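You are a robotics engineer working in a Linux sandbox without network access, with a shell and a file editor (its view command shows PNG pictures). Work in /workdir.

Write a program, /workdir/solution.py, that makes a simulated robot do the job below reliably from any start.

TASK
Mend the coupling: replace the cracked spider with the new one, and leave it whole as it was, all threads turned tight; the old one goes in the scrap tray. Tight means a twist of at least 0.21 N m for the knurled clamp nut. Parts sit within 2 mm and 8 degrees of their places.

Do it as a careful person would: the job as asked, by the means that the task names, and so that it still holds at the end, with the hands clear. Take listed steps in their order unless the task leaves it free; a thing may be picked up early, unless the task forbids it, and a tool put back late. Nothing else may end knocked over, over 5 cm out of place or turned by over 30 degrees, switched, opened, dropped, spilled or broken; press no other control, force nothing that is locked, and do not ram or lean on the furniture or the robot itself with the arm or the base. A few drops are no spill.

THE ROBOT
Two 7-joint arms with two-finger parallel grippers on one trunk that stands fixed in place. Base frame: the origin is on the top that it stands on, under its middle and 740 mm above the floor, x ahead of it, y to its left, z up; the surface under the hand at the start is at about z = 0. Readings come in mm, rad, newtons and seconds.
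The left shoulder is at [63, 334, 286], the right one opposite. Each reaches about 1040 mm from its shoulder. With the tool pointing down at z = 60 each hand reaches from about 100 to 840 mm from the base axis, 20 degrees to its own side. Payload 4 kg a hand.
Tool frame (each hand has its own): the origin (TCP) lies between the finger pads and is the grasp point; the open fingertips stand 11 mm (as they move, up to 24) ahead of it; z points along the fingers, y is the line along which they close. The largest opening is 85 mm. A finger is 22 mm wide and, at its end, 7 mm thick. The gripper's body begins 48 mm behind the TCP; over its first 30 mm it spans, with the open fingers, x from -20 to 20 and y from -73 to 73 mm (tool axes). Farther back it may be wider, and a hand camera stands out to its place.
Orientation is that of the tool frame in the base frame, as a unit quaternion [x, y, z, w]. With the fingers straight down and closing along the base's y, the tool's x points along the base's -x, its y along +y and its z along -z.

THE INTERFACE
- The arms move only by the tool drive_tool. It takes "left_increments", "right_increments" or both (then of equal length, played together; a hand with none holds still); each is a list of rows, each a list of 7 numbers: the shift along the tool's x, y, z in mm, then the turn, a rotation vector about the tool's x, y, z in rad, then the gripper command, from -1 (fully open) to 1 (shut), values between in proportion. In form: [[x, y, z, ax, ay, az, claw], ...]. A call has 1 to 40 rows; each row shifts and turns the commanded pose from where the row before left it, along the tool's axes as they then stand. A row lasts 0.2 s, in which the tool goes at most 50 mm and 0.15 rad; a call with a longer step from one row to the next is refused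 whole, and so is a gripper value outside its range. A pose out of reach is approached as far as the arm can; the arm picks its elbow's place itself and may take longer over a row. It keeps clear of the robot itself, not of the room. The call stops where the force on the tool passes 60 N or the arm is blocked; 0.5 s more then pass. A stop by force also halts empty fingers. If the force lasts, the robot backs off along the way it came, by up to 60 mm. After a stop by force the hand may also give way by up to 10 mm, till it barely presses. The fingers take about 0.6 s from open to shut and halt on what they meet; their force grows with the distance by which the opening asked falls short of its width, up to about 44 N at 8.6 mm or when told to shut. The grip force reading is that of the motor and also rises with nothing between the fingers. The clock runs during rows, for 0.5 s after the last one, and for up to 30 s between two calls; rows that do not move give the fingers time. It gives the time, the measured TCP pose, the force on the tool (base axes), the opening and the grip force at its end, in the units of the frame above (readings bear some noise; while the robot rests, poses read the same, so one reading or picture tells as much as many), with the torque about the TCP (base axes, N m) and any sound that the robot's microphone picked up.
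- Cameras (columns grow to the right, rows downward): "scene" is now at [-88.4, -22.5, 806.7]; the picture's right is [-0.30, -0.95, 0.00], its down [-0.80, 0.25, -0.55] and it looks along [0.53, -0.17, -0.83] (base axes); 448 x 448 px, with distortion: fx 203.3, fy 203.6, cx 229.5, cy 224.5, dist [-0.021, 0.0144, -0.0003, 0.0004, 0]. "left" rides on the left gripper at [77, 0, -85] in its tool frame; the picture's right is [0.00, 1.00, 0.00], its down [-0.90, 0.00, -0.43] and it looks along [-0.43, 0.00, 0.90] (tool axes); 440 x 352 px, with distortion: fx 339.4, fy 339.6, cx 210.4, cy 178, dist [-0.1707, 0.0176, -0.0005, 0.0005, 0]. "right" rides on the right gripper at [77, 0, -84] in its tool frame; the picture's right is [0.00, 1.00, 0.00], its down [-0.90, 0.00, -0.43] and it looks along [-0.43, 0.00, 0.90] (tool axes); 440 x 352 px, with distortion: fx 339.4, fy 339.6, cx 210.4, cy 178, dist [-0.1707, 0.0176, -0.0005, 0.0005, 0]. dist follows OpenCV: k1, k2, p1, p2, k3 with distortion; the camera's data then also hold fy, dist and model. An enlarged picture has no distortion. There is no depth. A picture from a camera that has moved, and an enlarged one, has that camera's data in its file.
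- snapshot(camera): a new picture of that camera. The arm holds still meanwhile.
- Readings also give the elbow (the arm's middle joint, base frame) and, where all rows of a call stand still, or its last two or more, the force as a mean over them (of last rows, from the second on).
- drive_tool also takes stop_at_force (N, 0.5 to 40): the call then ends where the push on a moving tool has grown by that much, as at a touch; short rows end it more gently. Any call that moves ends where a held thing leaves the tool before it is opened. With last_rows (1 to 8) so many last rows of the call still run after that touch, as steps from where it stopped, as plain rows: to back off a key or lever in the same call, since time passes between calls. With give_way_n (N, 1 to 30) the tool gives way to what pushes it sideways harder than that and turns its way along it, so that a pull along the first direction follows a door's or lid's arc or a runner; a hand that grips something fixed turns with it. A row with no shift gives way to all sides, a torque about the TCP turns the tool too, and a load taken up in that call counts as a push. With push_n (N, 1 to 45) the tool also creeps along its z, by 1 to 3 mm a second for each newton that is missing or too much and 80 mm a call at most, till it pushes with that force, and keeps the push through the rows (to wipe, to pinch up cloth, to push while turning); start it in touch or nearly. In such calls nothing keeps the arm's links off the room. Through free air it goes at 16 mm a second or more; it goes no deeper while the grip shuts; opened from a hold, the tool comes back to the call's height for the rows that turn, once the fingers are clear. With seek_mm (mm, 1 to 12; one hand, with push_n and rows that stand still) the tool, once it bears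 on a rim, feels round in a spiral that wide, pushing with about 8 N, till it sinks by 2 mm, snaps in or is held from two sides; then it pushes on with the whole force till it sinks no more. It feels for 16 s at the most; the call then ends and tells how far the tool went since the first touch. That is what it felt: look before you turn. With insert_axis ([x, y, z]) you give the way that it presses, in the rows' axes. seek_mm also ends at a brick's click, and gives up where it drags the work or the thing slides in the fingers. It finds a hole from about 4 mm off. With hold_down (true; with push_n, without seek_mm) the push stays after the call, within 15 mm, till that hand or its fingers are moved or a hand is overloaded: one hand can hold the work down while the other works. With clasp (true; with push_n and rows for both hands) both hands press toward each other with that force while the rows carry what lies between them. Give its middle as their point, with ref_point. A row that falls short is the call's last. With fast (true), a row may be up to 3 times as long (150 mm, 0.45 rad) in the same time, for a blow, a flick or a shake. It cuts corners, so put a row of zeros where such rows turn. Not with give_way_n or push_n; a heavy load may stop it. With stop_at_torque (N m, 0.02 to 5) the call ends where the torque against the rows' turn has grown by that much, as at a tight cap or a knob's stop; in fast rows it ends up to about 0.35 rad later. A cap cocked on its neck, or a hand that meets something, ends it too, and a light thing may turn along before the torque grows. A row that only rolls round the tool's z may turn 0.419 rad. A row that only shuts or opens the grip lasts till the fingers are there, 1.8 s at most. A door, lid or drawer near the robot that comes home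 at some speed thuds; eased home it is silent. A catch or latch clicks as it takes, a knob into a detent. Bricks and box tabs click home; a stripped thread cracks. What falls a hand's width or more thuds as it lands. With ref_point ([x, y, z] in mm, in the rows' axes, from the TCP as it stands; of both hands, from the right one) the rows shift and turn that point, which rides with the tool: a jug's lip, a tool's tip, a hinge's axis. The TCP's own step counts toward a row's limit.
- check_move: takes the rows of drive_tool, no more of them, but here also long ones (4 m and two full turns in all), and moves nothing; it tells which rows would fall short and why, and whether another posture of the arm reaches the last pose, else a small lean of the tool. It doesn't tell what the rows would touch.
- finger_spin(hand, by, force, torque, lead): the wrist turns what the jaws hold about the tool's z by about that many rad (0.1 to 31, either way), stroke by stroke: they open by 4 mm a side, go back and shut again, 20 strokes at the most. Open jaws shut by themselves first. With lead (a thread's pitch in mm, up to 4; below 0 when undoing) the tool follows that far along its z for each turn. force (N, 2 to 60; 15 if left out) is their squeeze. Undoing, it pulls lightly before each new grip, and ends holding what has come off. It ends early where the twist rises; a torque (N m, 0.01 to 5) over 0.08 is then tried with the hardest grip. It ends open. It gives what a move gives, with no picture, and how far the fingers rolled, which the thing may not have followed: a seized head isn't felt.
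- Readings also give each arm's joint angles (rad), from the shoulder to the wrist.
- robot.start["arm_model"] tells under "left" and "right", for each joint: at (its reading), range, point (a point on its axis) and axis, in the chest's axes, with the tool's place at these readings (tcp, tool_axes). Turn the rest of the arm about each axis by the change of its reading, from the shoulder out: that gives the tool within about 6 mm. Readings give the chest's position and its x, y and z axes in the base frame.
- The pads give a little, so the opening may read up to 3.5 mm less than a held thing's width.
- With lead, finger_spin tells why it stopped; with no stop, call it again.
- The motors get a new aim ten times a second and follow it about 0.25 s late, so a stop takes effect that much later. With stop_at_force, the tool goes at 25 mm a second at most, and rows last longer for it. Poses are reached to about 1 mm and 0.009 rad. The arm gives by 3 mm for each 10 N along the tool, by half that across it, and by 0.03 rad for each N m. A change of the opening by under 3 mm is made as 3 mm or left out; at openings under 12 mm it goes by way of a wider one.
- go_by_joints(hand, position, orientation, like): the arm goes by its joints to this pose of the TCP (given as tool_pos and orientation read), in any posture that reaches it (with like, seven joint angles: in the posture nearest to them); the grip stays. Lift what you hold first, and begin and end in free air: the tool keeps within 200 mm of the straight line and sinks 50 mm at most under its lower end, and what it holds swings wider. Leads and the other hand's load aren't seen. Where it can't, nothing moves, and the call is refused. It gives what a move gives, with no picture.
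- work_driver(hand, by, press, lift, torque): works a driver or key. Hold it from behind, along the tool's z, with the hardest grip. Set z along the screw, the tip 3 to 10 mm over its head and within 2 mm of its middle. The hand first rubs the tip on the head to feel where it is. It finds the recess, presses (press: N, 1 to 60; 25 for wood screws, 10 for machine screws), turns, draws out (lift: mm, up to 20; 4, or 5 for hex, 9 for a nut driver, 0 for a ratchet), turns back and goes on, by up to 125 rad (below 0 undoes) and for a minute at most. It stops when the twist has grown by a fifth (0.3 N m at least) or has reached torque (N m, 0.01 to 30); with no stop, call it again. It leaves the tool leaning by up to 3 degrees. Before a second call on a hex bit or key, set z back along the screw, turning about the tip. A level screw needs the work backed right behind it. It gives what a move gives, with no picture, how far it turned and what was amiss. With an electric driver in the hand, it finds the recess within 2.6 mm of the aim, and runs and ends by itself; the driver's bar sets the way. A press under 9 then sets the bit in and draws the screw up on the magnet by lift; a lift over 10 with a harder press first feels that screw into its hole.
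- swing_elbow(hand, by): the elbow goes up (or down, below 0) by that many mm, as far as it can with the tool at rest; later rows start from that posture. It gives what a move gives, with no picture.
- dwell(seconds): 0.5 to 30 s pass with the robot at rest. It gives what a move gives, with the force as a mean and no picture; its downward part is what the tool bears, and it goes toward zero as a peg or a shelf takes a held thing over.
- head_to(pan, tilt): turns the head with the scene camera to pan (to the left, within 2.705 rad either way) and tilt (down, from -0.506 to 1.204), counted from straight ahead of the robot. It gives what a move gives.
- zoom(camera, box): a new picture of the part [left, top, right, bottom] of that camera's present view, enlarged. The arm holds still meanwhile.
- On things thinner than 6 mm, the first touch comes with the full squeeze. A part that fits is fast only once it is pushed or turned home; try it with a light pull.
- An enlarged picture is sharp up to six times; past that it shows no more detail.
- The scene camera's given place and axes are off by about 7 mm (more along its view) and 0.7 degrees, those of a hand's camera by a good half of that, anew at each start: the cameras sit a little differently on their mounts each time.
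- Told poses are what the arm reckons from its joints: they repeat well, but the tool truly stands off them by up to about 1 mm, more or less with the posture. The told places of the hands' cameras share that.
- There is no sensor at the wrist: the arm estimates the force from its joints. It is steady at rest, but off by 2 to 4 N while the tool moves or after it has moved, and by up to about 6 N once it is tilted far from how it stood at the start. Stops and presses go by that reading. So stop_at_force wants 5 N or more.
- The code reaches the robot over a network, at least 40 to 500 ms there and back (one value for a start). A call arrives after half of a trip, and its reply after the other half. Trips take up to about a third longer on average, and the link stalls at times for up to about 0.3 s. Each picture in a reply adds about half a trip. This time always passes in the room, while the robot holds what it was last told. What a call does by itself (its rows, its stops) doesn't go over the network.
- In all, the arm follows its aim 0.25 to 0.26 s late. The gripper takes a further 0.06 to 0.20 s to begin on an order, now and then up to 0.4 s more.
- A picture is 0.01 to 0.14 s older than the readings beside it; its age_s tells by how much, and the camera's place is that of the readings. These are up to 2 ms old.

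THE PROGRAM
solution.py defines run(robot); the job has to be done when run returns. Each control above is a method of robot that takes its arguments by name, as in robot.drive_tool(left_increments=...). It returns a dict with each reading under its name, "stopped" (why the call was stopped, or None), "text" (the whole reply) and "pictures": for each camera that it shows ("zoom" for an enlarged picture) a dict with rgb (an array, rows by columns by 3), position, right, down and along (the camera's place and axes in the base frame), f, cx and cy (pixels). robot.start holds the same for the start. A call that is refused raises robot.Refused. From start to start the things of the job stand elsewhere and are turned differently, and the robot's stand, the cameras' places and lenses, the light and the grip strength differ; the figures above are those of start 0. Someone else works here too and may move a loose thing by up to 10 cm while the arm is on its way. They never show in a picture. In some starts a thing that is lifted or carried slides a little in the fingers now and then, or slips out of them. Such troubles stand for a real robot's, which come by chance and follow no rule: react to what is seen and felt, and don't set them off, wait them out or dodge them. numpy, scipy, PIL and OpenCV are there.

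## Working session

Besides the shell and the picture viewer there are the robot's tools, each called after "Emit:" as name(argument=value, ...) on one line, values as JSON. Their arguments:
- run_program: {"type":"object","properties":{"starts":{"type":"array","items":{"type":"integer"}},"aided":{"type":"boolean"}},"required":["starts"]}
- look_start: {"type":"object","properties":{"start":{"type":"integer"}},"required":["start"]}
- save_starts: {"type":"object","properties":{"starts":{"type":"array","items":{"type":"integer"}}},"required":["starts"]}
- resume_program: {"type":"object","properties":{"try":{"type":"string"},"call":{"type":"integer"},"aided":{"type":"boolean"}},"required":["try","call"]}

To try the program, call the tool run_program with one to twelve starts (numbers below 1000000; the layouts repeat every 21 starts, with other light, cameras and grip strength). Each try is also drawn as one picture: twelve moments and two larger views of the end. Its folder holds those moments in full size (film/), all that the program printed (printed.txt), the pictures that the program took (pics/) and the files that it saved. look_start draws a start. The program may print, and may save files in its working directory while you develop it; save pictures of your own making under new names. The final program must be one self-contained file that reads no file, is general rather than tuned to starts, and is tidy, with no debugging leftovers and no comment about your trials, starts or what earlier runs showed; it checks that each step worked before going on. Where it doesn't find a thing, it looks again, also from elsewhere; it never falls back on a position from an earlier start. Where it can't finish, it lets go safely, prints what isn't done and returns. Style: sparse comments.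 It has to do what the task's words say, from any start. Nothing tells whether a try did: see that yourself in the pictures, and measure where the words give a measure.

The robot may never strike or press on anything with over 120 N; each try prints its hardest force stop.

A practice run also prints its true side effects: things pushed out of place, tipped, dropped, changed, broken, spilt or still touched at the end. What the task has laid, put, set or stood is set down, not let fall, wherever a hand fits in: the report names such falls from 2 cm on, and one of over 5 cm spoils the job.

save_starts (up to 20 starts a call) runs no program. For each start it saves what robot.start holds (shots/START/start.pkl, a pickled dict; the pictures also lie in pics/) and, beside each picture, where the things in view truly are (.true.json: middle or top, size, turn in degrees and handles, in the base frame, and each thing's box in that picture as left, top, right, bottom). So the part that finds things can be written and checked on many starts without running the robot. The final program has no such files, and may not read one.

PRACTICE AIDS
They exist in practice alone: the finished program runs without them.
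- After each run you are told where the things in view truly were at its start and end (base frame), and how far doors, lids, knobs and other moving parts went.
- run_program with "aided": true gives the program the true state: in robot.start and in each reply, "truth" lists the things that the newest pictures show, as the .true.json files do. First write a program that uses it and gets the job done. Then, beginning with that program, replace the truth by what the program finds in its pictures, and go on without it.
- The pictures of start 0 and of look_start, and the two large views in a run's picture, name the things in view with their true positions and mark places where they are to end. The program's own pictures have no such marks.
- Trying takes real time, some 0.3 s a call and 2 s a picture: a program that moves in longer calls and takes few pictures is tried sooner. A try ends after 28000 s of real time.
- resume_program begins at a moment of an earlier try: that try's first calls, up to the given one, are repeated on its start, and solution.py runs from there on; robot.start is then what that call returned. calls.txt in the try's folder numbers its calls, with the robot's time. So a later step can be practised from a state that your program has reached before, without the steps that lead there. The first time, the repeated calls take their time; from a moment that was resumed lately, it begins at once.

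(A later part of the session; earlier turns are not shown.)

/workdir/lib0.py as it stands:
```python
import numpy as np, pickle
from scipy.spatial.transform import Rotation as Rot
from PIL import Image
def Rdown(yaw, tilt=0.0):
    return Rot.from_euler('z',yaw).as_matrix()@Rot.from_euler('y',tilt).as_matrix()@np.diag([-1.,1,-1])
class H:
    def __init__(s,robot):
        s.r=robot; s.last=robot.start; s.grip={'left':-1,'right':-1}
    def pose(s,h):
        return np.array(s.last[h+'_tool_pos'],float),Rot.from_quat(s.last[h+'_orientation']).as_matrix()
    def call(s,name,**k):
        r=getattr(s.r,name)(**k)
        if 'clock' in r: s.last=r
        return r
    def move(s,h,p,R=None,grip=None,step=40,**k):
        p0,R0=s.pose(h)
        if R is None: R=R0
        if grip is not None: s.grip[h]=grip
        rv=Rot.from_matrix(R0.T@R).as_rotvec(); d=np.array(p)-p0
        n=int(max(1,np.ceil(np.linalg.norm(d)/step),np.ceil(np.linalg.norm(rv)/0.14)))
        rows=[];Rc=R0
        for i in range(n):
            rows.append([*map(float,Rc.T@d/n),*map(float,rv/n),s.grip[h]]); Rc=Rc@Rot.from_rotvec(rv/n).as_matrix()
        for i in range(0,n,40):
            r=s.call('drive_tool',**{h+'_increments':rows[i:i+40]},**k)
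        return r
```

```bash
cd /workdir; ls -R runs/002_start0; cat runs/002_start0/calls.txt; head -c 9000 runs/002_start0/printed.txt
```

```text
runs/002_start0:
calls.txt
film
film.png
pics
printed.txt
solution.py

runs/002_start0/film:
00_0s.png
01_0s.png
02_8s.png
03_8s.png
04_8s.png
05_8s.png
06_15s.png
07_15s.png
08_15s.png
09_15s.png
10_18s.png
11_18s.png

runs/002_start0/pics:
000_left.json
000_left.png
000_right.json
000_right.png
000_scene.json
000_scene.png
001_zoom.json
001_zoom.png
002_zoom.json
002_zoom.png
003_zoom.json
003_zoom.png
008_right.json
008_right.png
009_zoom.json
009_zoom.png
011_right.json
011_right.png
014_right.json
014_right.png
017_right.json
017_right.png
1 0.1 s zoom
2 0.3 s zoom
3 0.5 s zoom
4 3.3 s drive_tool
5 8.0 s drive_tool
6 9.6 s drive_tool
7 9.7 s snapshot
8 9.9 s zoom
9 12.7 s drive_tool
10 12.8 s snapshot
11 14.7 s drive_tool
12 14.9 s snapshot
13 16.7 s drive_tool
14 17.8 s drive_tool
15 18.0 s snapshot
4.46 times; it has an f, cx and cy of its own
clock: 3.3
left_tool_pos: [400.5, 249.0, 380.1]
left_orientation: [0.001, 1.0, 0.0, 0.0]
left_force: [0.1, -0.8, -1.1]
left_ft_torque: [-0.03, 0.07, 0.0]
left_width: 85.1
left_finger_force: 0.1
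left_joint angles: [0.113, 0.089, -0.129, 1.532, 0.01, 1.52, 2.899]
left_elbow: [97.1, 331.1, 704.9]
right_tool_pos: [451.0, -551.9, 324.1]
right_orientation: [0.001, 1.0, 0.0, 0.001]
right_force: [-0.4, 0.2, -0.5]
right_ft_torque: [0.01, -0.08, -0.03]
right_width: 85.1
right_finger_force: 0.0
right_joint angles: [-0.138, 0.358, 0.564, 1.407, -0.19, 1.429, -2.445]
right_elbow: [208.1, -357.0, 678.9]
left joints allow a turn about the tool's z of: [0.175, -5.934]
chest position: [0.1, 0.1, 285.8]
chest axes: [[1.0, 0.0, 0.0], [0.0, 1.0, 0.0], [0.0, 0.0, 1.0]]
head pan, tilt: [-0.305, 0.986] dict_keys(['stopped', 'text', 'clock', 'left_tool_pos', 'left_orientation', 'left_force', 'left_ft_torque', 'left_width', 'left_finger_force', 'left_joint angles', 'left_elbow', 'right_tool_pos', 'right_orientation', 'right_force', 'right_ft_torque', 'right_width', 'right_finger_force', 'right_joint angles', 'right_elbow', "left joints allow a turn about the tool's z of", 'chest position', 'chest axes', 'head pan, tilt', 'truth', 'pictures']) dict_keys([])
clock: 8.0
left_tool_pos: [400.5, 249.1, 380.2]
left_orientation: [0.0, 1.0, 0.0, 0.001]
left_force: [0.0, -0.6, -1.1]
left_ft_torque: [-0.04, 0.07, 0.0]
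left_width: 85.1
left_finger_force: 0.1
left_joint angles: [0.113, 0.089, -0.129, 1.532, 0.012, 1.52, 2.899]
left_elbow: [97.1, 331.1, 704.9]
right_tool_pos: [300.5, -250.2, 329.2]
right_orientation: [0.001, 1.0, -0.003, 0.001]
right_force: [-0.9, -1.2, 0.0]
right_ft_torque: [0.25, 0.03, -0.11]
right_width: 85.1
right_finger_force: 0.1
right_joint angles: [-1.087, -0.311, -1.019, 1.883, -0.262, 1.426, -3.016]
right_elbow: [-10.1, -216.0, 685.1]
right joints allow a turn about the tool's z of: [1.047, -6.283]
chest position: [0.1, 0.1, 285.8]
chest axes: [[1.0, 0.0, 0.0], [0.0, 1.0, 0.0], [0.0, 0.0, 1.0]]
head pan, tilt: [-0.305, 0.986]
clock: 9.6
left_tool_pos: [400.4, 249.1, 380.2]
left_orientation: [0.0, 1.0, 0.0, 0.001]
left_force: [0.0, -1.0, -1.1]
left_ft_torque: [0.01, 0.06, -0.01]
left_width: 85.1
left_finger_force: 0.0
left_joint angles: [0.113, 0.089, -0.129, 1.532, 0.01, 1.52, 2.899]
left_elbow: [97.1, 331.1, 704.9]
right_tool_pos: [247.3, -152.6, 201.0]
right_orientation: [0.001, 1.0, 0.0, 0.001]
right_force: [-1.5, 0.2, -0.2]
right_ft_torque: [-0.02, -0.08, -0.03]
right_width: 85.1
right_finger_force: 0.1
right_joint angles: [-1.272, -0.803, -1.192, 2.19, -0.75, 1.382, -2.749]
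right_elbow: [-38.9, -39.0, 574.1]
right joints allow a turn about the tool's z of: [0.873, -6.283]
chest position: [0.1, 0.1, 285.8]
chest axes: [[1.0, 0.0, 0.0], [0.0, 1.0, 0.0], [0.0, 0.0, 1.0]]
head pan, tilt: [-0.305, 0.986]
[{'name': 'coupling stand', 'centre': [248.0, -153.0, 52.0], 'size': [150.0, 110.0, 103.0], 'yaw': -133.0, 'tilt': 0, 'foot_top_z': [0.0, 103.0]}, {'name': 'new spider', 'centre': [193.0, -332.0, 20.0], 'size': [54.0, 56.0, 16.0], 'yaw': 23.0, 'tilt': 0, 'foot_top_z': [12.0, 28.0]}, {'name': 'upper coupling hub', 'centre': [248.0, -153.0, 74.0], 'size': [54.0, 54.0, 35.0], 'yaw': -73.0, 'tilt': 0, 'foot_top_z': [57.0, 92.0]}, {'name': 'knurled clamp nut', 'centre': [248.0, -153.0, 100.0], 'size': [32.0, 32.0, 17.0], 'yaw': -133.0, 'tilt': 0, 'foot_top_z': [92.0, 109.0]}, {'name': 'scrap', 'top': [440.0, -365.0, 4.0], 'size': [134.0, 104.0], 'yaw': -90.0}, {'name': 'limiter stand', 'centre': [320.0, 60.0, 40.0], 'size': [150.0, 110.0, 79.0], 'yaw': -90.0, 'tilt': 0, 'foot_top_z': [0.0, 79.0]}, {'name': 'parts board', 'centre': [247.0, -378.0, 10.0], 'size': [180.0, 160.0, 20.0], 'yaw': -117.0, 'tilt': 0, 'foot_top_z': [0.0, 20.0]}, {'name': 'scrap tray', 'centre': [440.0, -365.0, 13.0], 'size': [140.0, 110.0, 25.0], 'yaw': -90.0, 'tilt': 0, 'foot_top_z': [0.0, 25.0]}, {'name': 'pressure plate', 'centre': [425.0, 220.0, 27.0], 'size': [44.0, 44.0, 6.0], 'yaw': -55.0, 'tilt': 0, 'foot_top_z': [24.0, 30.0]}, {'name': 'plate sprocket', 'centre': [335.0, 220.0, 27.0], 'size': [59.0, 58.0, 6.0], 'yaw': -90.0, 'tilt': 0, 'foot_top_z': [24.0, 30.0]}, {'name': 'friction lining', 'centre': [335.0, 310.0, 26.0], 'size': [44.0, 44.0, 4.0], 'yaw': -90.0, 'tilt': 0, 'foot_top_z': [24.0, 28.0]}, {'name': 'limiter leaflet', 'centre': [609.0, 185.0, 133.0], 'size':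 [420.0, 193.0, 265.0], 'yaw': -90.0, 'tilt': 0, 'foot_top_z': [0.0, 265.0]}, {'name': 'knurled adjusting nut', 'centre': [425.0, 310.0, 20.0], 'size': [42.0, 42.0, 16.0], 'yaw': -90.0, 'tilt': 0, 'foot_top_z': [12.0, 28.0]}, {'name': 'parts board', 'centre': [335.0, 265.0, 14.0], 'size': [180.0, 270.0, 27.0], 'yaw': -90.0, 'tilt': 0, 'foot_top_z': [0.0, 27.0]}, {'name': 'friction lining', 'centre': [245.0, 220.0, 26.0], 'size': [44.0, 44.0, 4.0], 'yaw': -90.0, 'tilt': 0, 'foot_top_z': [24.0, 28.0]}, {'name': 'bronze centre bush', 'centre': [245.0, 310.0, 27.0], 'size': [31.0, 31.0, 6.0], 'yaw': -90.0, 'tilt': 0, 'foot_top_z': [24.0, 30.0]}]
2.66 times; it has an f, cx and cy of its own
{'position': array([ 170.5, -152.1,  287.6]), 'right': array([9.0e-04, 1.0e+00, 5.9e-03]), 'down': array([ 0.9027, -0.0034,  0.4303]), 'along': array([ 0.4303,  0.0049, -0.9027]), 'f': 902.8, 'cx': 221.3, 'cy': 323.7, 'age_s': 0.039, 'rgb': (351, 440, 3)}
clock: 12.7
left_tool_pos: [400.5, 249.0, 380.2]
left_orientation: [0.0, 1.0, 0.0, 0.001]
left_force: [0.2, -0.8, -1.0]
left_ft_torque: [-0.02, 0.08, 0.0]
left_width: 85.1
left_finger_force: 0.0
left_joint angles: [0.113, 0.089, -0.129, 1.532, 0.01, 1.52, 2.899]
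left_elbow: [97.1, 331.1, 704.9]
right_tool_pos: [223.1, -339.5, 143.8]
right_orientation: [-0.001, 1.0, 0.004, -0.003]
right_force: [-1.0, 0.9, -0.1]
right_ft_torque: [-0.22, 0.08, -0.15]
right_width: 85.1
right_finger_force: 0.1
right_joint angles: [-1.621, -0.201, -1.292, 2.531, -0.312, 0.7, -2.562]
right_elbow: [54.8, -240.1, 697.0]
right hand out of reach, approached as far as the arm can: row 6 (row 6: joint 4 at its end (1 is at the shoulder); short by 12.0 mm and 0.0 rad)
right joints allow a turn about the tool's z of: [1.571, -5.934]
chest position: [0.1, 0.1, 285.8]
chest axes: [[1.0, 0.0, 0.0], [0.0, 1.0, 0.0], [0.0, 0.0, 1.0]]
head pan, tilt: [-0.305, 0.986]
clock: 14.7
left_tool_pos: [400.5, 249.1, 380.1]
left_orientation: [0.0, 1.0, 0.0, 0.0]
left_force: [-0.1, -0.8, -1.0]
left_ft_torque: [-0.02, 0.05, -0.01]
left_width: 85.1
left_finger_force: 0.0
left_joint angles: [0.113, 0.089, -0.129, 1.532, 0.01, 1.52, 2.899]
left_elbow: [97.1, 331.1, 704.9]
right_tool_pos: [330.4, -288.4, 260.8]
right_orientation: [0.0, 0.956, -0.002, 0.293]
right_force: [-1.0, 0.7, -2.3]
right_ft_torque: [0.07, -0.3, -0.1]
right_width: 85.1
right_finger_force: 0.0
right_joint angles: [-1.011, -0.665, -0.579, 2.48, -0.838, 0.824, -2.243]
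right_elbow: [-85.1, -111.0, 615.0]
right joints allow a turn about the tool's z of: [1.745, -6.283]
chest position: [0.1, 0.1, 285.8]
chest axes: [[1.0, 0.0, 0.0], [0.0, 1.0, 0.0], [0.0, 0.0, 1.0]]
head pan, tilt: [-0.305, 0.986]
clock: 16.7
left_tool_pos: [400.5, 249.1, 380.2]
left_orientation: [0.0, 1.0, 0.0, 0.001]
left_force: [0.2, -0.8, -1.0]
left_ft_torque: [-0.02, 0.09, -0.01]
left_width: 85.1
left_finger_force: 0.0
left_joint angles: [0.113, 0.087, -0.129, 1.532, 0.01, 1.52, 2.899]
left_elbow: [97.1, 331.1, 704.9]
right_tool_pos: [299.1, -180.9, 198.3]
right_orientation: [-0.001, 1.0, 0.001, 0.001]
right_force: [-1.5, -0.4, -1.0]
right_ft_torque: [0.15, -0.08, -0.08]
right_width: 85.1
right_finger_force: 0.0
right_joint angles: [-1.482, -0.684, -1.363, 2.136, -0.709, 1.26, -2.707]
right_elbow: [26.1, -61.0, 607.9]
right joints allow a turn about the tool's z of: [0.873, -6.283]
chest position: [0.1, 0.1, 285.8]
chest axes: [[1.0, 0.0, 0.0], [0.0, 1.0, 0.0], [0.0, 0.0, 1.0]]
head pan, tilt: [-0.305, 0.986]
```

View /workdir/runs/002_start0/film.png

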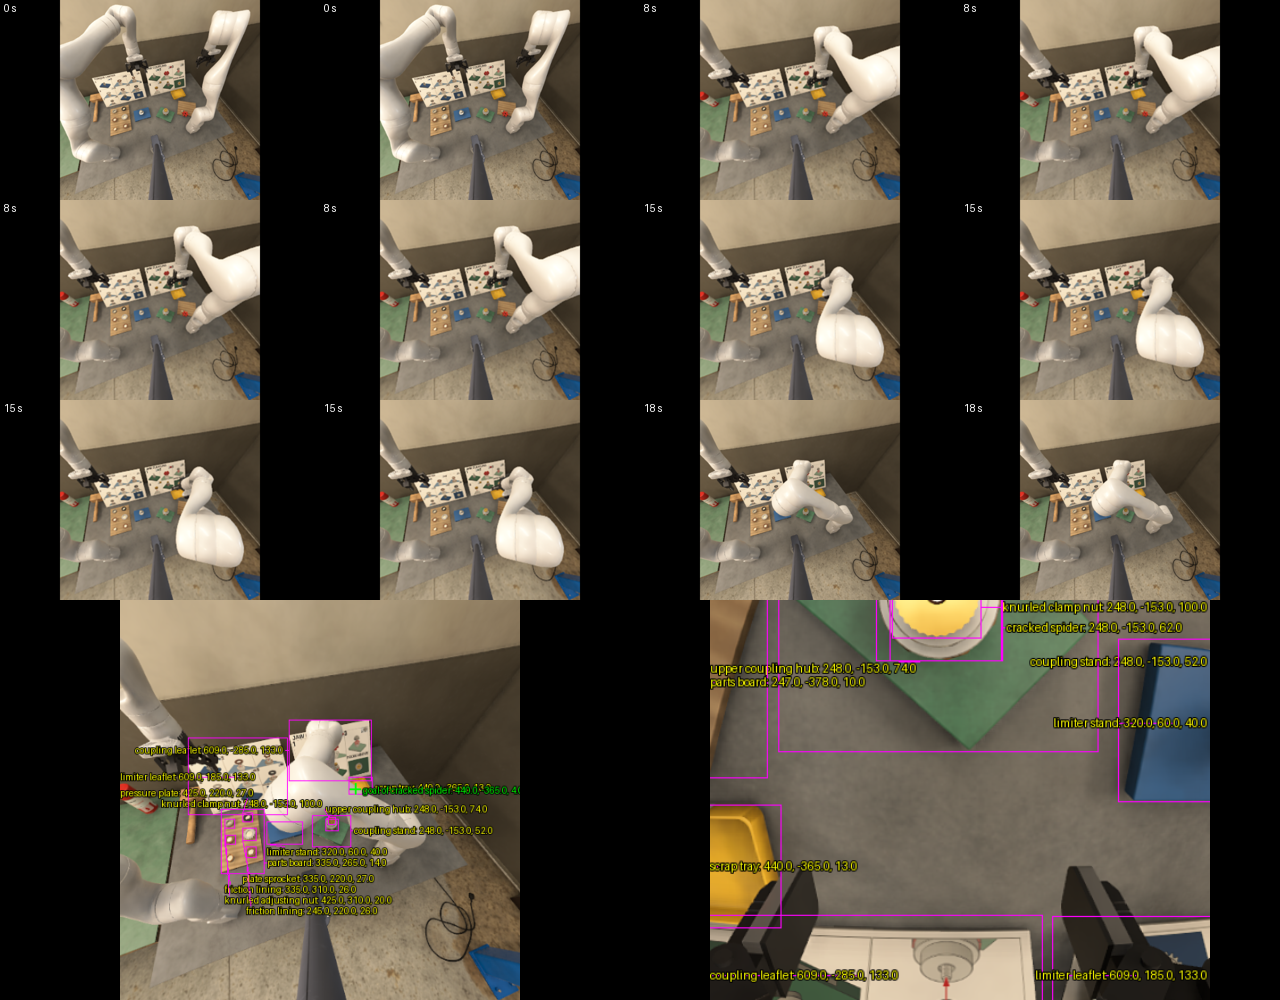

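```bash
cd /workdir; cat > mont.py <<'E'
import sys
from PIL import Image, ImageDraw
def mont(files,out='/tmp/m.png',cols=3,scale=1.0):
    ims=[Image.open(f).convert('RGB') for f in files]
    ims=[i.resize((int(i.width*scale),int(i.height*scale)),Image.LANCZOS) for i in ims]
    w=max(i.width for i in ims);h=max(i.height for i in ims)
    cols=min(cols,len(ims))
    M=Image.new('RGB',(w*cols,h*((len(ims)+cols-1)//cols)))
    for k,(i,f) in enumerate(zip(ims,files)):
        M.paste(i,((k%cols)*w,(k//cols)*h)); ImageDraw.Draw(M).text(((k%cols)*w+2,(k//cols)*h+2),f[-30:],fill=(0,255,255))
    M.save(out)
if __name__=='__main__':
    mont(sys.argv[3:],cols=int(sys.argv[1]),scale=float(sys.argv[2]))
E
cd runs/002_start0/pics; python3 /workdir/mont.py 3 1.3 001_zoom.png 002_zoom.png 003_zoom.png 008_right.png 009_zoom.png 011_right.png 014_right.png 017_right.png
```

```text
(no output)
```

View /tmp/m.png

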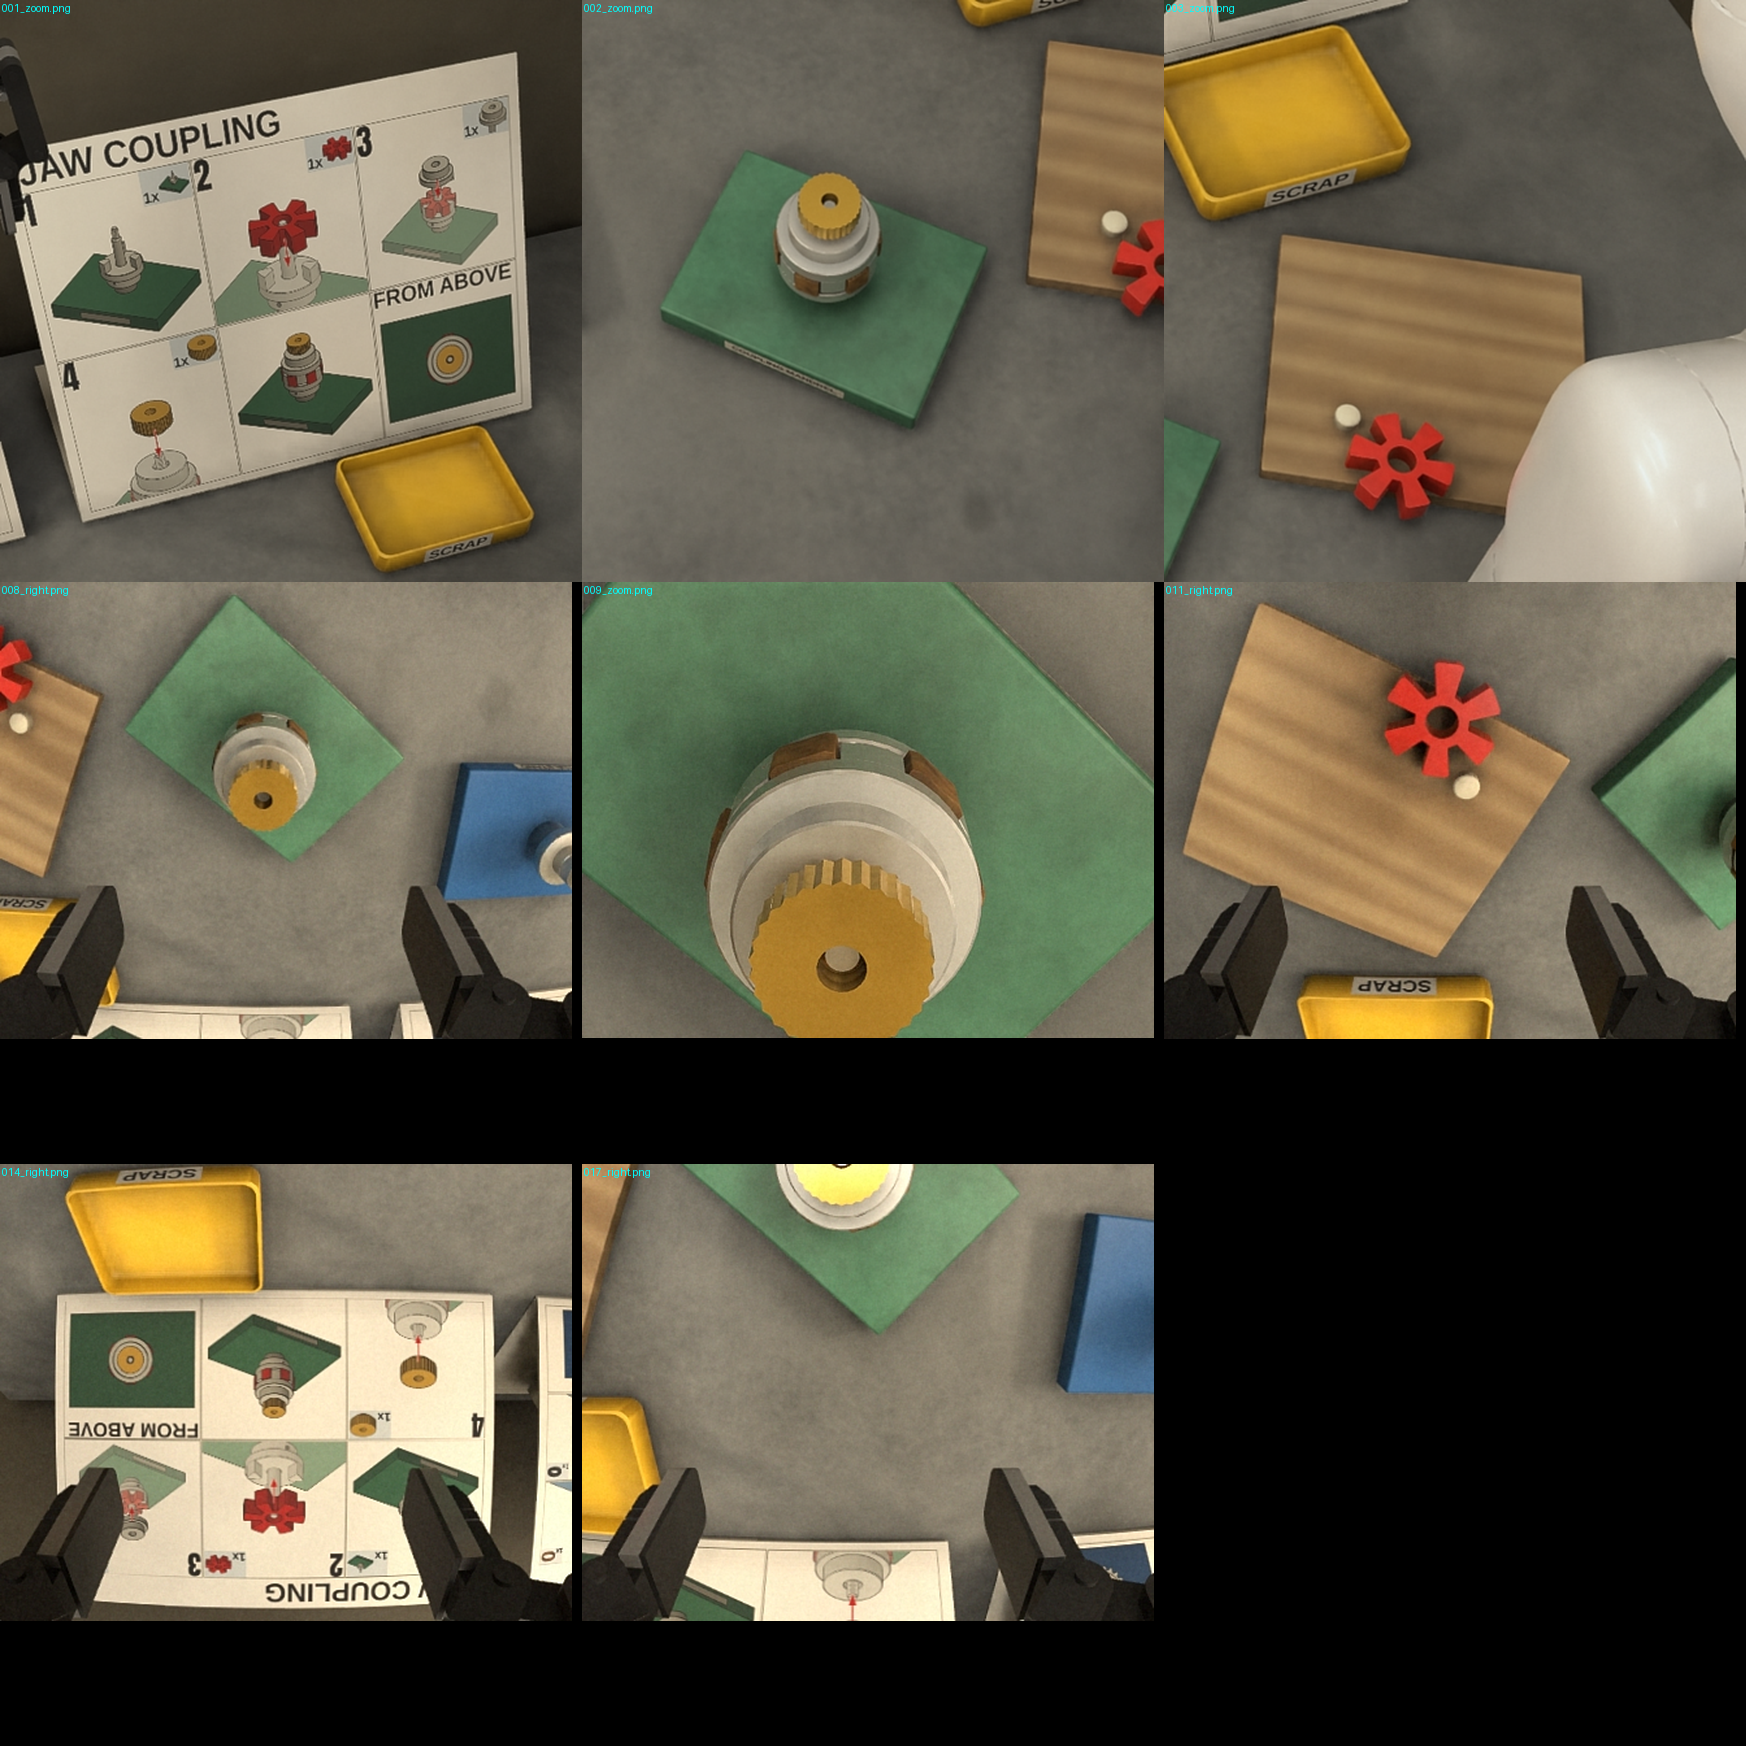

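```bash
cd /workdir; cat >> lib0.py <<'E'
    def show(s,h,tag='',names=()):
        r=s.last
        base=('clock','left_','right_','chest','head','left joints','right joints')
        extra=[l for l in r['text'].split('\n') if not l.startswith(base)]
        print(tag,'t',r['clock'],r[h+'_tool_pos'],np.round(Rot.from_matrix(s.pose(h)[1]@np.diag([-1,1,-1])).as_euler('xyz',degrees=True),1),'F',r[h+'_force'],'T',r[h+'_ft_torque'],'w',r[h+'_width'],r[h+'_finger_force'],'stop',r['stopped'],extra)
        for t in r.get('truth',[]):
            if any(n in t['name'] for n in names): print('      ',t['name'],t.get('centre'),t['yaw'],t.get('tilt'),t.get('foot_top_z'))
    def jaw(s,h,w,n=1):
        s.grip[h]=float(np.clip(1-2*w/85,-1,1))
        return s.call('drive_tool',**{h+'_increments':[[0,0,0,0,0,0,s.grip[h]]]*n})
E
cat lib0.py > solution.py; cat >> solution.py <<'E'
def run(robot):
    h=H(robot)
    h.move('left',[400,300,380])
    h.move('right',[330,-250,300])
    A='right'
    for k in range(4):
        h.move(A,[248,-153,170],Rdown(0)); h.show(A,'above')
    h.call('snapshot',camera='right')
    h.jaw(A,50); h.show(A,'jaw50')
    h.move(A,[248,-153,118],Rdown(0)); h.show(A,'down')
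    h.call('snapshot',camera='right')
    h.jaw(A,0); h.show(A,'shut',('nut','stand'))
    h.call('snapshot',camera='right')
    r=h.call('finger_spin',hand=A,by=-6.28,force=30,lead=-1.25,torque=1.0); h.show(A,'spin',('clamp nut','coupling stand')); print(r.keys())
    h.call('snapshot',camera='right'); h.show(A,'',('clamp nut','coupling stand','hub'))
    r=h.call('finger_spin',hand=A,by=-6.28,force=30,lead=-1.25); h.show(A,'spin',('clamp nut','coupling stand'))
    h.call('snapshot',camera='right'); h.show(A,'',('clamp nut','coupling stand','hub'))
E
```

```text
(no output)
```

Emit:
run_program(starts=[0], aided=true)

```text
start 0: the program ran to its end; ended at 73 s after 16 calls; force stops 0; side effects: none; picture: runs/003_start0/film.png
truly, at the start (base frame, mm): coupling stand middle [248.0, -153.0, 52.0], turned -133.0 degrees; new spider middle [193.0, -332.0, 20.0], turned 23.0 degrees; upper coupling hub middle [248.0, -153.0, 74.0], turned -73.0 degrees; knurled clamp nut middle [248.0, -153.0, 100.0], turned -133.0 degrees; scrap top [440.0, -365.0, 4.0], turned -90.0 degrees; scrap tray middle [440.0, -365.0, 13.0], turned -90.0 degrees; limiter leaflet middle [609.0, 185.0, 133.0], turned -90.0 degrees; coupling leaflet middle [609.0, -285.0, 133.0], turned -90.0 degrees; limiter stand middle [320.0, 60.0, 40.0], turned -90.0 degrees; parts board middle [247.0, -378.0, 10.0], turned -117.0 degrees; pressure plate middle [425.0, 220.0, 27.0], turned -55.0 degrees; plate sprocket middle [335.0, 220.0, 27.0], turned -90.0 degrees
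truly, at the end (base frame, mm): coupling stand middle [249.0, -154.0, 52.0], turned -134.0 degrees; new spider middle [193.0, -332.0, 20.0], turned 23.0 degrees; upper coupling hub middle [249.0, -154.0, 75.0], turned -74.0 degrees; knurled clamp nut middle [249.0, -154.0, 103.0], turned -135.0 degrees; cracked spider middle [249.0, -154.0, 62.0], turned -134.0 degrees; scrap top [440.0, -365.0, 4.0], turned -90.0 degrees; limiter stand middle [320.0, 60.0, 40.0], turned -90.0 degrees; parts board middle [247.0, -378.0, 10.0], turned -117.0 degrees; scrap tray middle [440.0, -365.0, 13.0], turned -90.0 degrees; friction lining middle [335.0, 310.0, 26.0], turned -90.0 degrees; knurled adjusting nut middle [425.0, 310.0, 20.0], turned -90.0 degrees; pressure plate middle [425.0, 220.0, 27.0], turned -55.0 degrees; plate sprocket middle [335.0, 220.0, 27.0], turned -90.0 degrees; coupling leaflet middle [609.0, -285.0, 133.0], turned -90.0 degrees; limiter leaflet middle [609.0, 185.0, 133.0], turned -90.0 degrees; parts board middle [335.0, 265.0, 14.0], turned -90.0 degrees
8 [248.3, -152.5, 169.9] [0. 0. 0.] F [-0.6, -0.3, 0.2] T [0.2, -0.04, -0.09] w 85.1 0.0 stop None []
jaw50 t 12.4 [248.2, -152.6, 169.7] [0.1 0.5 0. ] F [-0.8, -0.7, -0.2] T [0.3, -0.09, -0.03] w 50.4 0.0 stop None []
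down t 13.5 [248.0, -153.6, 118.0] [-0.1  0.   0. ] F [-1.9, 0.7, -0.3] T [-0.05, -0.1, -0.07] w 50.4 0.1 stop None []
shut t 14.9 [248.1, -153.5, 118.0] [0. 0. 0.] F [-2.5, 0.2, 0.5] T [-0.07, -0.27, -0.13] w 31.5 43.7 stop None []
       coupling stand [248.0, -153.0, 52.0] -133.0 0 [0.0, 103.0]
       knurled clamp nut [248.0, -153.0, 100.0] -133.0 0 [92.0, 109.0]
       limiter stand [320.0, 60.0, 40.0] -90.0 0 [0.0, 79.0]
       knurled adjusting nut [425.0, 310.0, 20.0] -90.0 0 [12.0, 28.0]
spin t 42.9 [240.0, -154.5, 117.3] [  -0.6   -0.2 -180. ] F [-0.5, 0.4, -1.4] T [-0.02, 0.1, -0.12] w 47.1 0.2 stop None ['fingers rolled: -6.283', 'strokes: 3']
       coupling stand [249.0, -154.0, 52.0] -134.0 0 [0.0, 103.0]
       knurled clamp nut [249.0, -154.0, 102.0] -135.0 0 [93.0, 110.0]
dict_keys(['stopped', 'text', 'clock', 'left_tool_pos', 'left_orientation', 'left_force', 'left_mean force', 'left_ft_torque', 'left_width', 'left_finger_force', 'left_joint angles', 'left_elbow', 'right_tool_pos', 'right_orientation', 'right_force', 'right_mean force', 'right_ft_torque', 'right_width', 'right_finger_force', 'right_joint angles', 'right_elbow', 'chest position', 'chest axes', 'head pan, tilt', 'fingers rolled', 'strokes', 'truth', 'pictures'])
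 t 42.9 [240.0, -154.5, 117.3] [  -0.6   -0.2 -180. ] F [-0.5, 0.4, -1.4] T [-0.02, 0.1, -0.12] w 47.1 0.2 stop None ['fingers rolled: -6.283', 'strokes: 3']
       coupling stand [249.0, -154.0, 52.0] -134.0 0 [0.0, 103.0]
       upper coupling hub [249.0, -154.0, 75.0] -74.0 0 [57.0, 92.0]
       knurled clamp nut [249.0, -154.0, 102.0] -135.0 0 [93.0, 110.0]
spin t 72.4 [249.3, -154.0, 119.4] [ 0.3  0.3 -0.2] F [-1.4, -0.6, 0.1] T [0.1, -0.08, -0.06] w 47.1 0.1 stop None ['fingers rolled: -6.283', 'strokes: 3']
       coupling stand [249.0, -154.0, 52.0] -134.0 0 [0.0, 103.0]
       knurled clamp nut [249.0, -154.0, 103.0] -135.0 0 [94.0, 111.0]
 t 72.4 [249.3, -154.0, 119.4] [ 0.3  0.3 -0.2] F [-1.4, -0.6, 0.1] T [0.1, -0.08, -0.06] w 47.1 0.1 stop None ['fingers rolled: -6.283', 'strokes: 3']
       coupling stand [249.0, -154.0, 52.0] -134.0 0 [0.0, 103.0]
       upper coupling hub [249.0, -154.0, 75.0] -74.0 0 [57.0, 92.0]
       knurled clamp nut [249.0, -154.0, 103.0] -135.0 0 [94.0, 111.0]
```

```bash
cd /workdir; head -5 runs/003_start0/printed.txt; cd runs/003_start0/pics; python3 /workdir/mont.py 3 1.2 $(ls *.png | grep -v ^000)
```

```text
above t 8.3 [247.8, -153.8, 169.5] [-0.2 -0.1  0. ] F [-1.5, -0.6, 0.9] T [0.16, -0.02, 0.05] w 85.1 0.1 stop None []
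above t 9.1 [247.7, -152.5, 170.7] [0. 0. 0.] F [-1.0, 0.0, -0.2] T [-0.06, 0.02, -0.01] w 85.1 0.1 stop None []
above t 9.9 [248.2, -153.7, 170.1] [ 0.   0.  -0.1] F [-1.2, -0.9, 0.8] T [0.15, 0.05, -0.03] w 85.1 0.1 stop None []
above t 10.8 [248.3, -152.5, 169.9] [0. 0. 0.] F [-0.6, -0.3, 0.2] T [0.2, -0.04, -0.09] w 85.1 0.0 stop None []
jaw50 t 12.4 [248.2, -152.6, 169.7] [0.1 0.5 0. ] F [-0.8, -0.7, -0.2] T [0.3, -0.09, -0.03] w 50.4 0.0 stop None []
```

View /tmp/m.png

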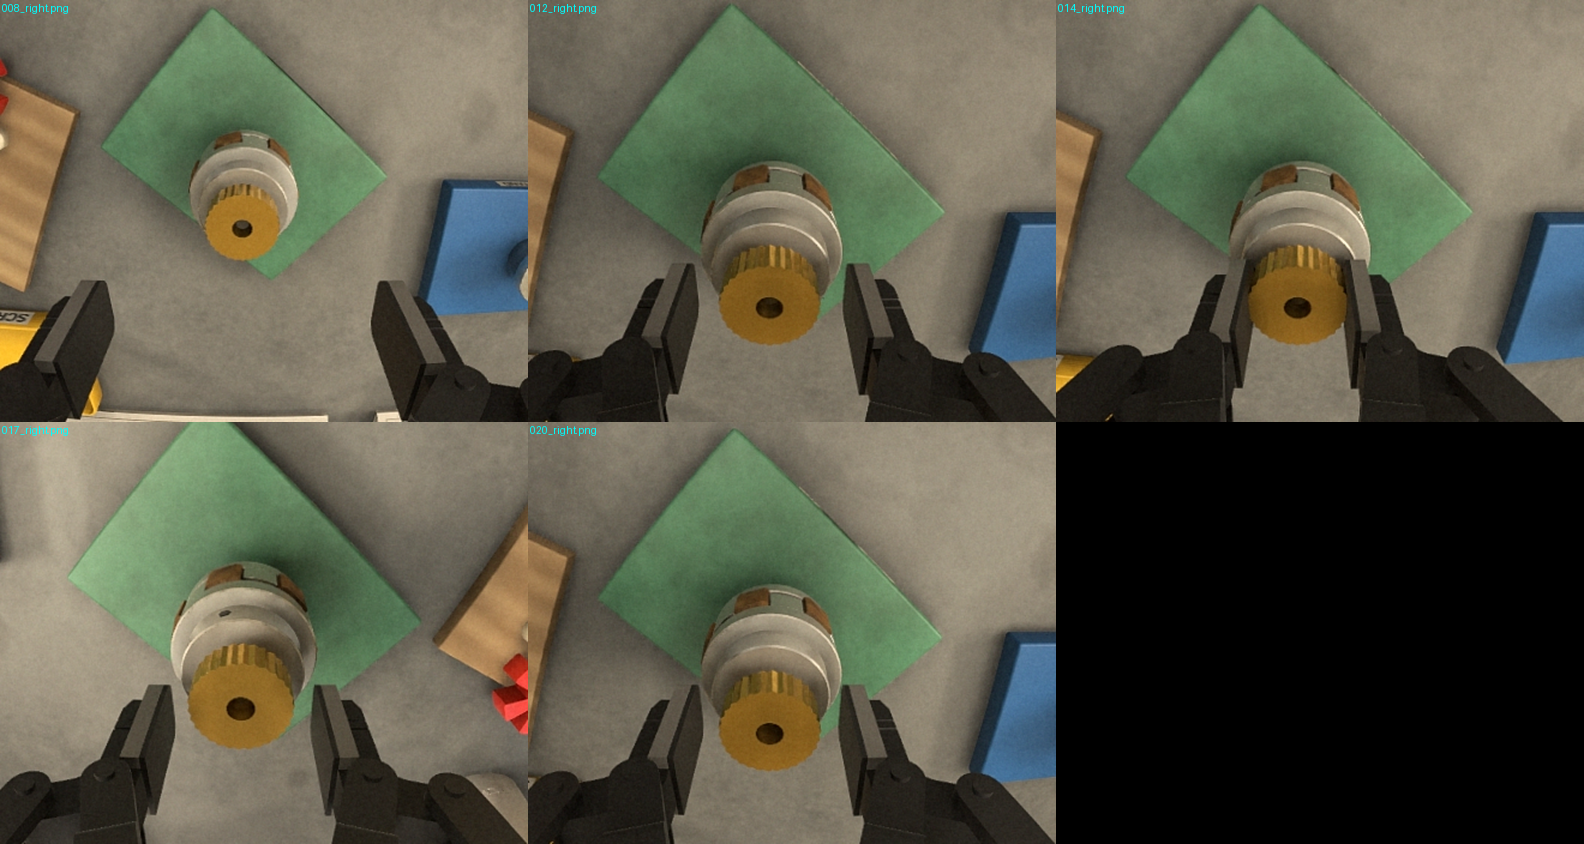

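```bash
cd /workdir; cat lib0.py > solution.py; cat >> solution.py <<'E'
def run(robot):
    h=H(robot)
    h.move('left',[400,300,380])
    h.move('right',[330,-250,300])
    A='right'
    h.move(A,[248,-153,170],Rdown(0)); h.show(A,'above')
    def rel(x=0,y=0,z=0,az=0,n=1,still=0,**k):
        h.call('drive_tool',right_increments=[[x,y,z,0,0,az,h.grip[A]]]*n+[[0,0,0,0,0,0,h.grip[A]]]*still,**k)
    for k in range(2):
        rel(); h.show(A,'zero')
    for k in range(4):
        rel(y=0.3); h.show(A,'y+.3')
    for k in range(4):
        rel(x=-0.3,still=2); h.show(A,'x+.3')
    h.jaw(A,50)
    h.move(A,[248,-153,118],Rdown(0)); h.show(A,'down'); print(h.last['right_joint angles'])
    rel(az=-0.4,n=4); h.show(A,'roll');print(h.last['right_joint angles'])
    rel(az=0.05,n=1); h.show(A,'roll')
    rel(az=0.05,n=1); h.show(A,'roll')
    h.jaw(A,0); h.show(A,'shut')
    for k in range(14):
        rel(az=0.02,n=1,still=2); h.show(A,'tight',('clamp nut','coupling stand'))
    for k in range(14):
        rel(az=-0.03,n=1,still=2); h.show(A,'loose',('clamp nut','coupling stand'))
E
```

```text
(no output)
```

Emit:
run_program(starts=[0], aided=true)

```text
start 0: the program ran to its end; ended at 61 s after 47 calls; force stops 0; side effects: jc nut is still touched; picture: runs/004_start0/film.png
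truly, at the start (base frame, mm): coupling stand middle [248.0, -153.0, 52.0], turned -133.0 degrees; new spider middle [193.0, -332.0, 20.0], turned 23.0 degrees; upper coupling hub middle [248.0, -153.0, 74.0], turned -73.0 degrees; knurled clamp nut middle [248.0, -153.0, 100.0], turned -133.0 degrees; scrap top [440.0, -365.0, 4.0], turned -90.0 degrees; scrap tray middle [440.0, -365.0, 13.0], turned -90.0 degrees; limiter leaflet middle [609.0, 185.0, 133.0], turned -90.0 degrees; coupling leaflet middle [609.0, -285.0, 133.0], turned -90.0 degrees; limiter stand middle [320.0, 60.0, 40.0], turned -90.0 degrees; parts board middle [247.0, -378.0, 10.0], turned -117.0 degrees; pressure plate middle [425.0, 220.0, 27.0], turned -55.0 degrees; plate sprocket middle [335.0, 220.0, 27.0], turned -90.0 degrees
truly, at the end (base frame, mm): coupling stand middle [248.0, -153.0, 52.0], turned -133.0 degrees; new spider middle [193.0, -332.0, 20.0], turned 23.0 degrees; upper coupling hub middle [248.0, -153.0, 75.0], turned -73.0 degrees; knurled clamp nut middle [248.0, -153.0, 101.0], turned -119.0 degrees; cracked spider middle [248.0, -153.0, 62.0], turned -133.0 degrees; scrap top [440.0, -365.0, 4.0], turned -90.0 degrees; limiter stand middle [320.0, 60.0, 40.0], turned -90.0 degrees; parts board middle [247.0, -378.0, 10.0], turned -117.0 degrees; scrap tray middle [440.0, -365.0, 13.0], turned -90.0 degrees; friction lining middle [335.0, 310.0, 26.0], turned -90.0 degrees; knurled adjusting nut middle [425.0, 310.0, 20.0], turned -90.0 degrees; pressure plate middle [425.0, 220.0, 27.0], turned -55.0 degrees; plate sprocket middle [335.0, 220.0, 27.0], turned -90.0 degrees; coupling leaflet middle [609.0, -285.0, 133.0], turned -90.0 degrees; limiter leaflet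 middle [609.0, 185.0, 133.0], turned -90.0 degrees; parts board middle [335.0, 265.0, 14.0], turned -90.0 degrees
1.0] T [0.15, 0.17, 0.05] w 30.8 43.5 stop None []
       coupling stand [248.0, -153.0, 52.0] -133.0 0 [0.0, 103.0]
       knurled clamp nut [248.0, -153.0, 100.0] -135.0 0 [92.0, 109.0]
loose t 50.9 [247.9, -152.9, 117.6] [ 0.2 -0.1 80.3] F [-0.1, -1.0, -0.6] T [0.18, 0.42, -0.11] w 30.8 44.3 stop None []
       coupling stand [248.0, -153.0, 52.0] -133.0 0 [0.0, 103.0]
       knurled clamp nut [248.0, -153.0, 100.0] -133.0 0 [92.0, 109.0]
loose t 52.1 [247.8, -152.9, 117.6] [ 0.2 -0.2 82. ] F [-1.2, -1.0, -1.0] T [0.13, 0.07, 0.1] w 30.8 44.4 stop None []
       coupling stand [248.0, -153.0, 52.0] -133.0 0 [0.0, 103.0]
       knurled clamp nut [248.0, -153.0, 100.0] -131.0 0 [92.0, 109.0]
loose t 53.4 [247.8, -152.9, 117.6] [ 0.2 -0.2 83.5] F [0.2, -0.8, -0.8] T [0.23, 0.38, -0.08] w 30.8 44.0 stop None []
       coupling stand [248.0, -153.0, 52.0] -133.0 0 [0.0, 103.0]
       knurled clamp nut [248.0, -153.0, 100.0] -129.0 0 [92.0, 109.0]
loose t 54.6 [247.8, -152.9, 117.6] [ 0.2 -0.3 85.2] F [-1.3, 0.3, 0.9] T [-0.11, 0.01, 0.12] w 30.8 44.0 stop None []
       coupling stand [248.0, -153.0, 52.0] -133.0 0 [0.0, 103.0]
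       knurled clamp nut [248.0, -153.0, 100.0] -128.0 0 [92.0, 109.0]
loose t 55.8 [247.8, -152.9, 117.6] [ 0.1 -0.2 87. ] F [-1.8, 0.9, -0.8] T [-0.02, -0.16, 0.0] w 30.8 44.0 stop None []
       coupling stand [248.0, -153.0, 52.0] -133.0 0 [0.0, 103.0]
       knurled clamp nut [248.0, -153.0, 100.0] -126.0 0 [92.0, 109.0]
loose t 57.1 [247.8, -152.9, 117.6] [ 0.1 -0.2 88.7] F [-0.7, 0.4, -0.6] T [0.02, -0.18, 0.03] w 30.8 43.7 stop None []
       coupling stand [248.0, -153.0, 52.0] -133.0 0 [0.0, 103.0]
       knurled clamp nut [248.0, -153.0, 100.0] -124.0 0 [92.0, 109.0]
loose t 58.3 [247.8, -152.9, 117.6] [ 0.2 -0.3 90.6] F [0.7, -0.1, 0.2] T [0.04, 0.18, -0.21] w 30.8 44.1 stop None []
       coupling stand [248.0, -153.0, 52.0] -133.0 0 [0.0, 103.0]
       knurled clamp nut [248.0, -153.0, 101.0] -122.0 0 [92.0, 109.0]
loose t 59.5 [247.8, -152.9, 117.6] [ 0.1 -0.2 92.4] F [0.0, 1.0, -0.2] T [-0.02, 0.03, -0.26] w 30.8 43.3 stop None []
       coupling stand [248.0, -153.0, 52.0] -133.0 0 [0.0, 103.0]
       knurled clamp nut [248.0, -153.0, 101.0] -121.0 0 [92.0, 109.0]
loose t 60.7 [247.8, -152.9, 117.6] [ 0.2 -0.3 93.9] F [-1.6, -0.7, -0.9] T [0.19, -0.16, -0.2] w 30.8 44.3 stop None []
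       coupling stand [248.0, -153.0, 52.0] -133.0 0 [0.0, 103.0]
       knurled clamp nut [248.0, -153.0, 101.0] -119.0 0 [92.0, 109.0]
```

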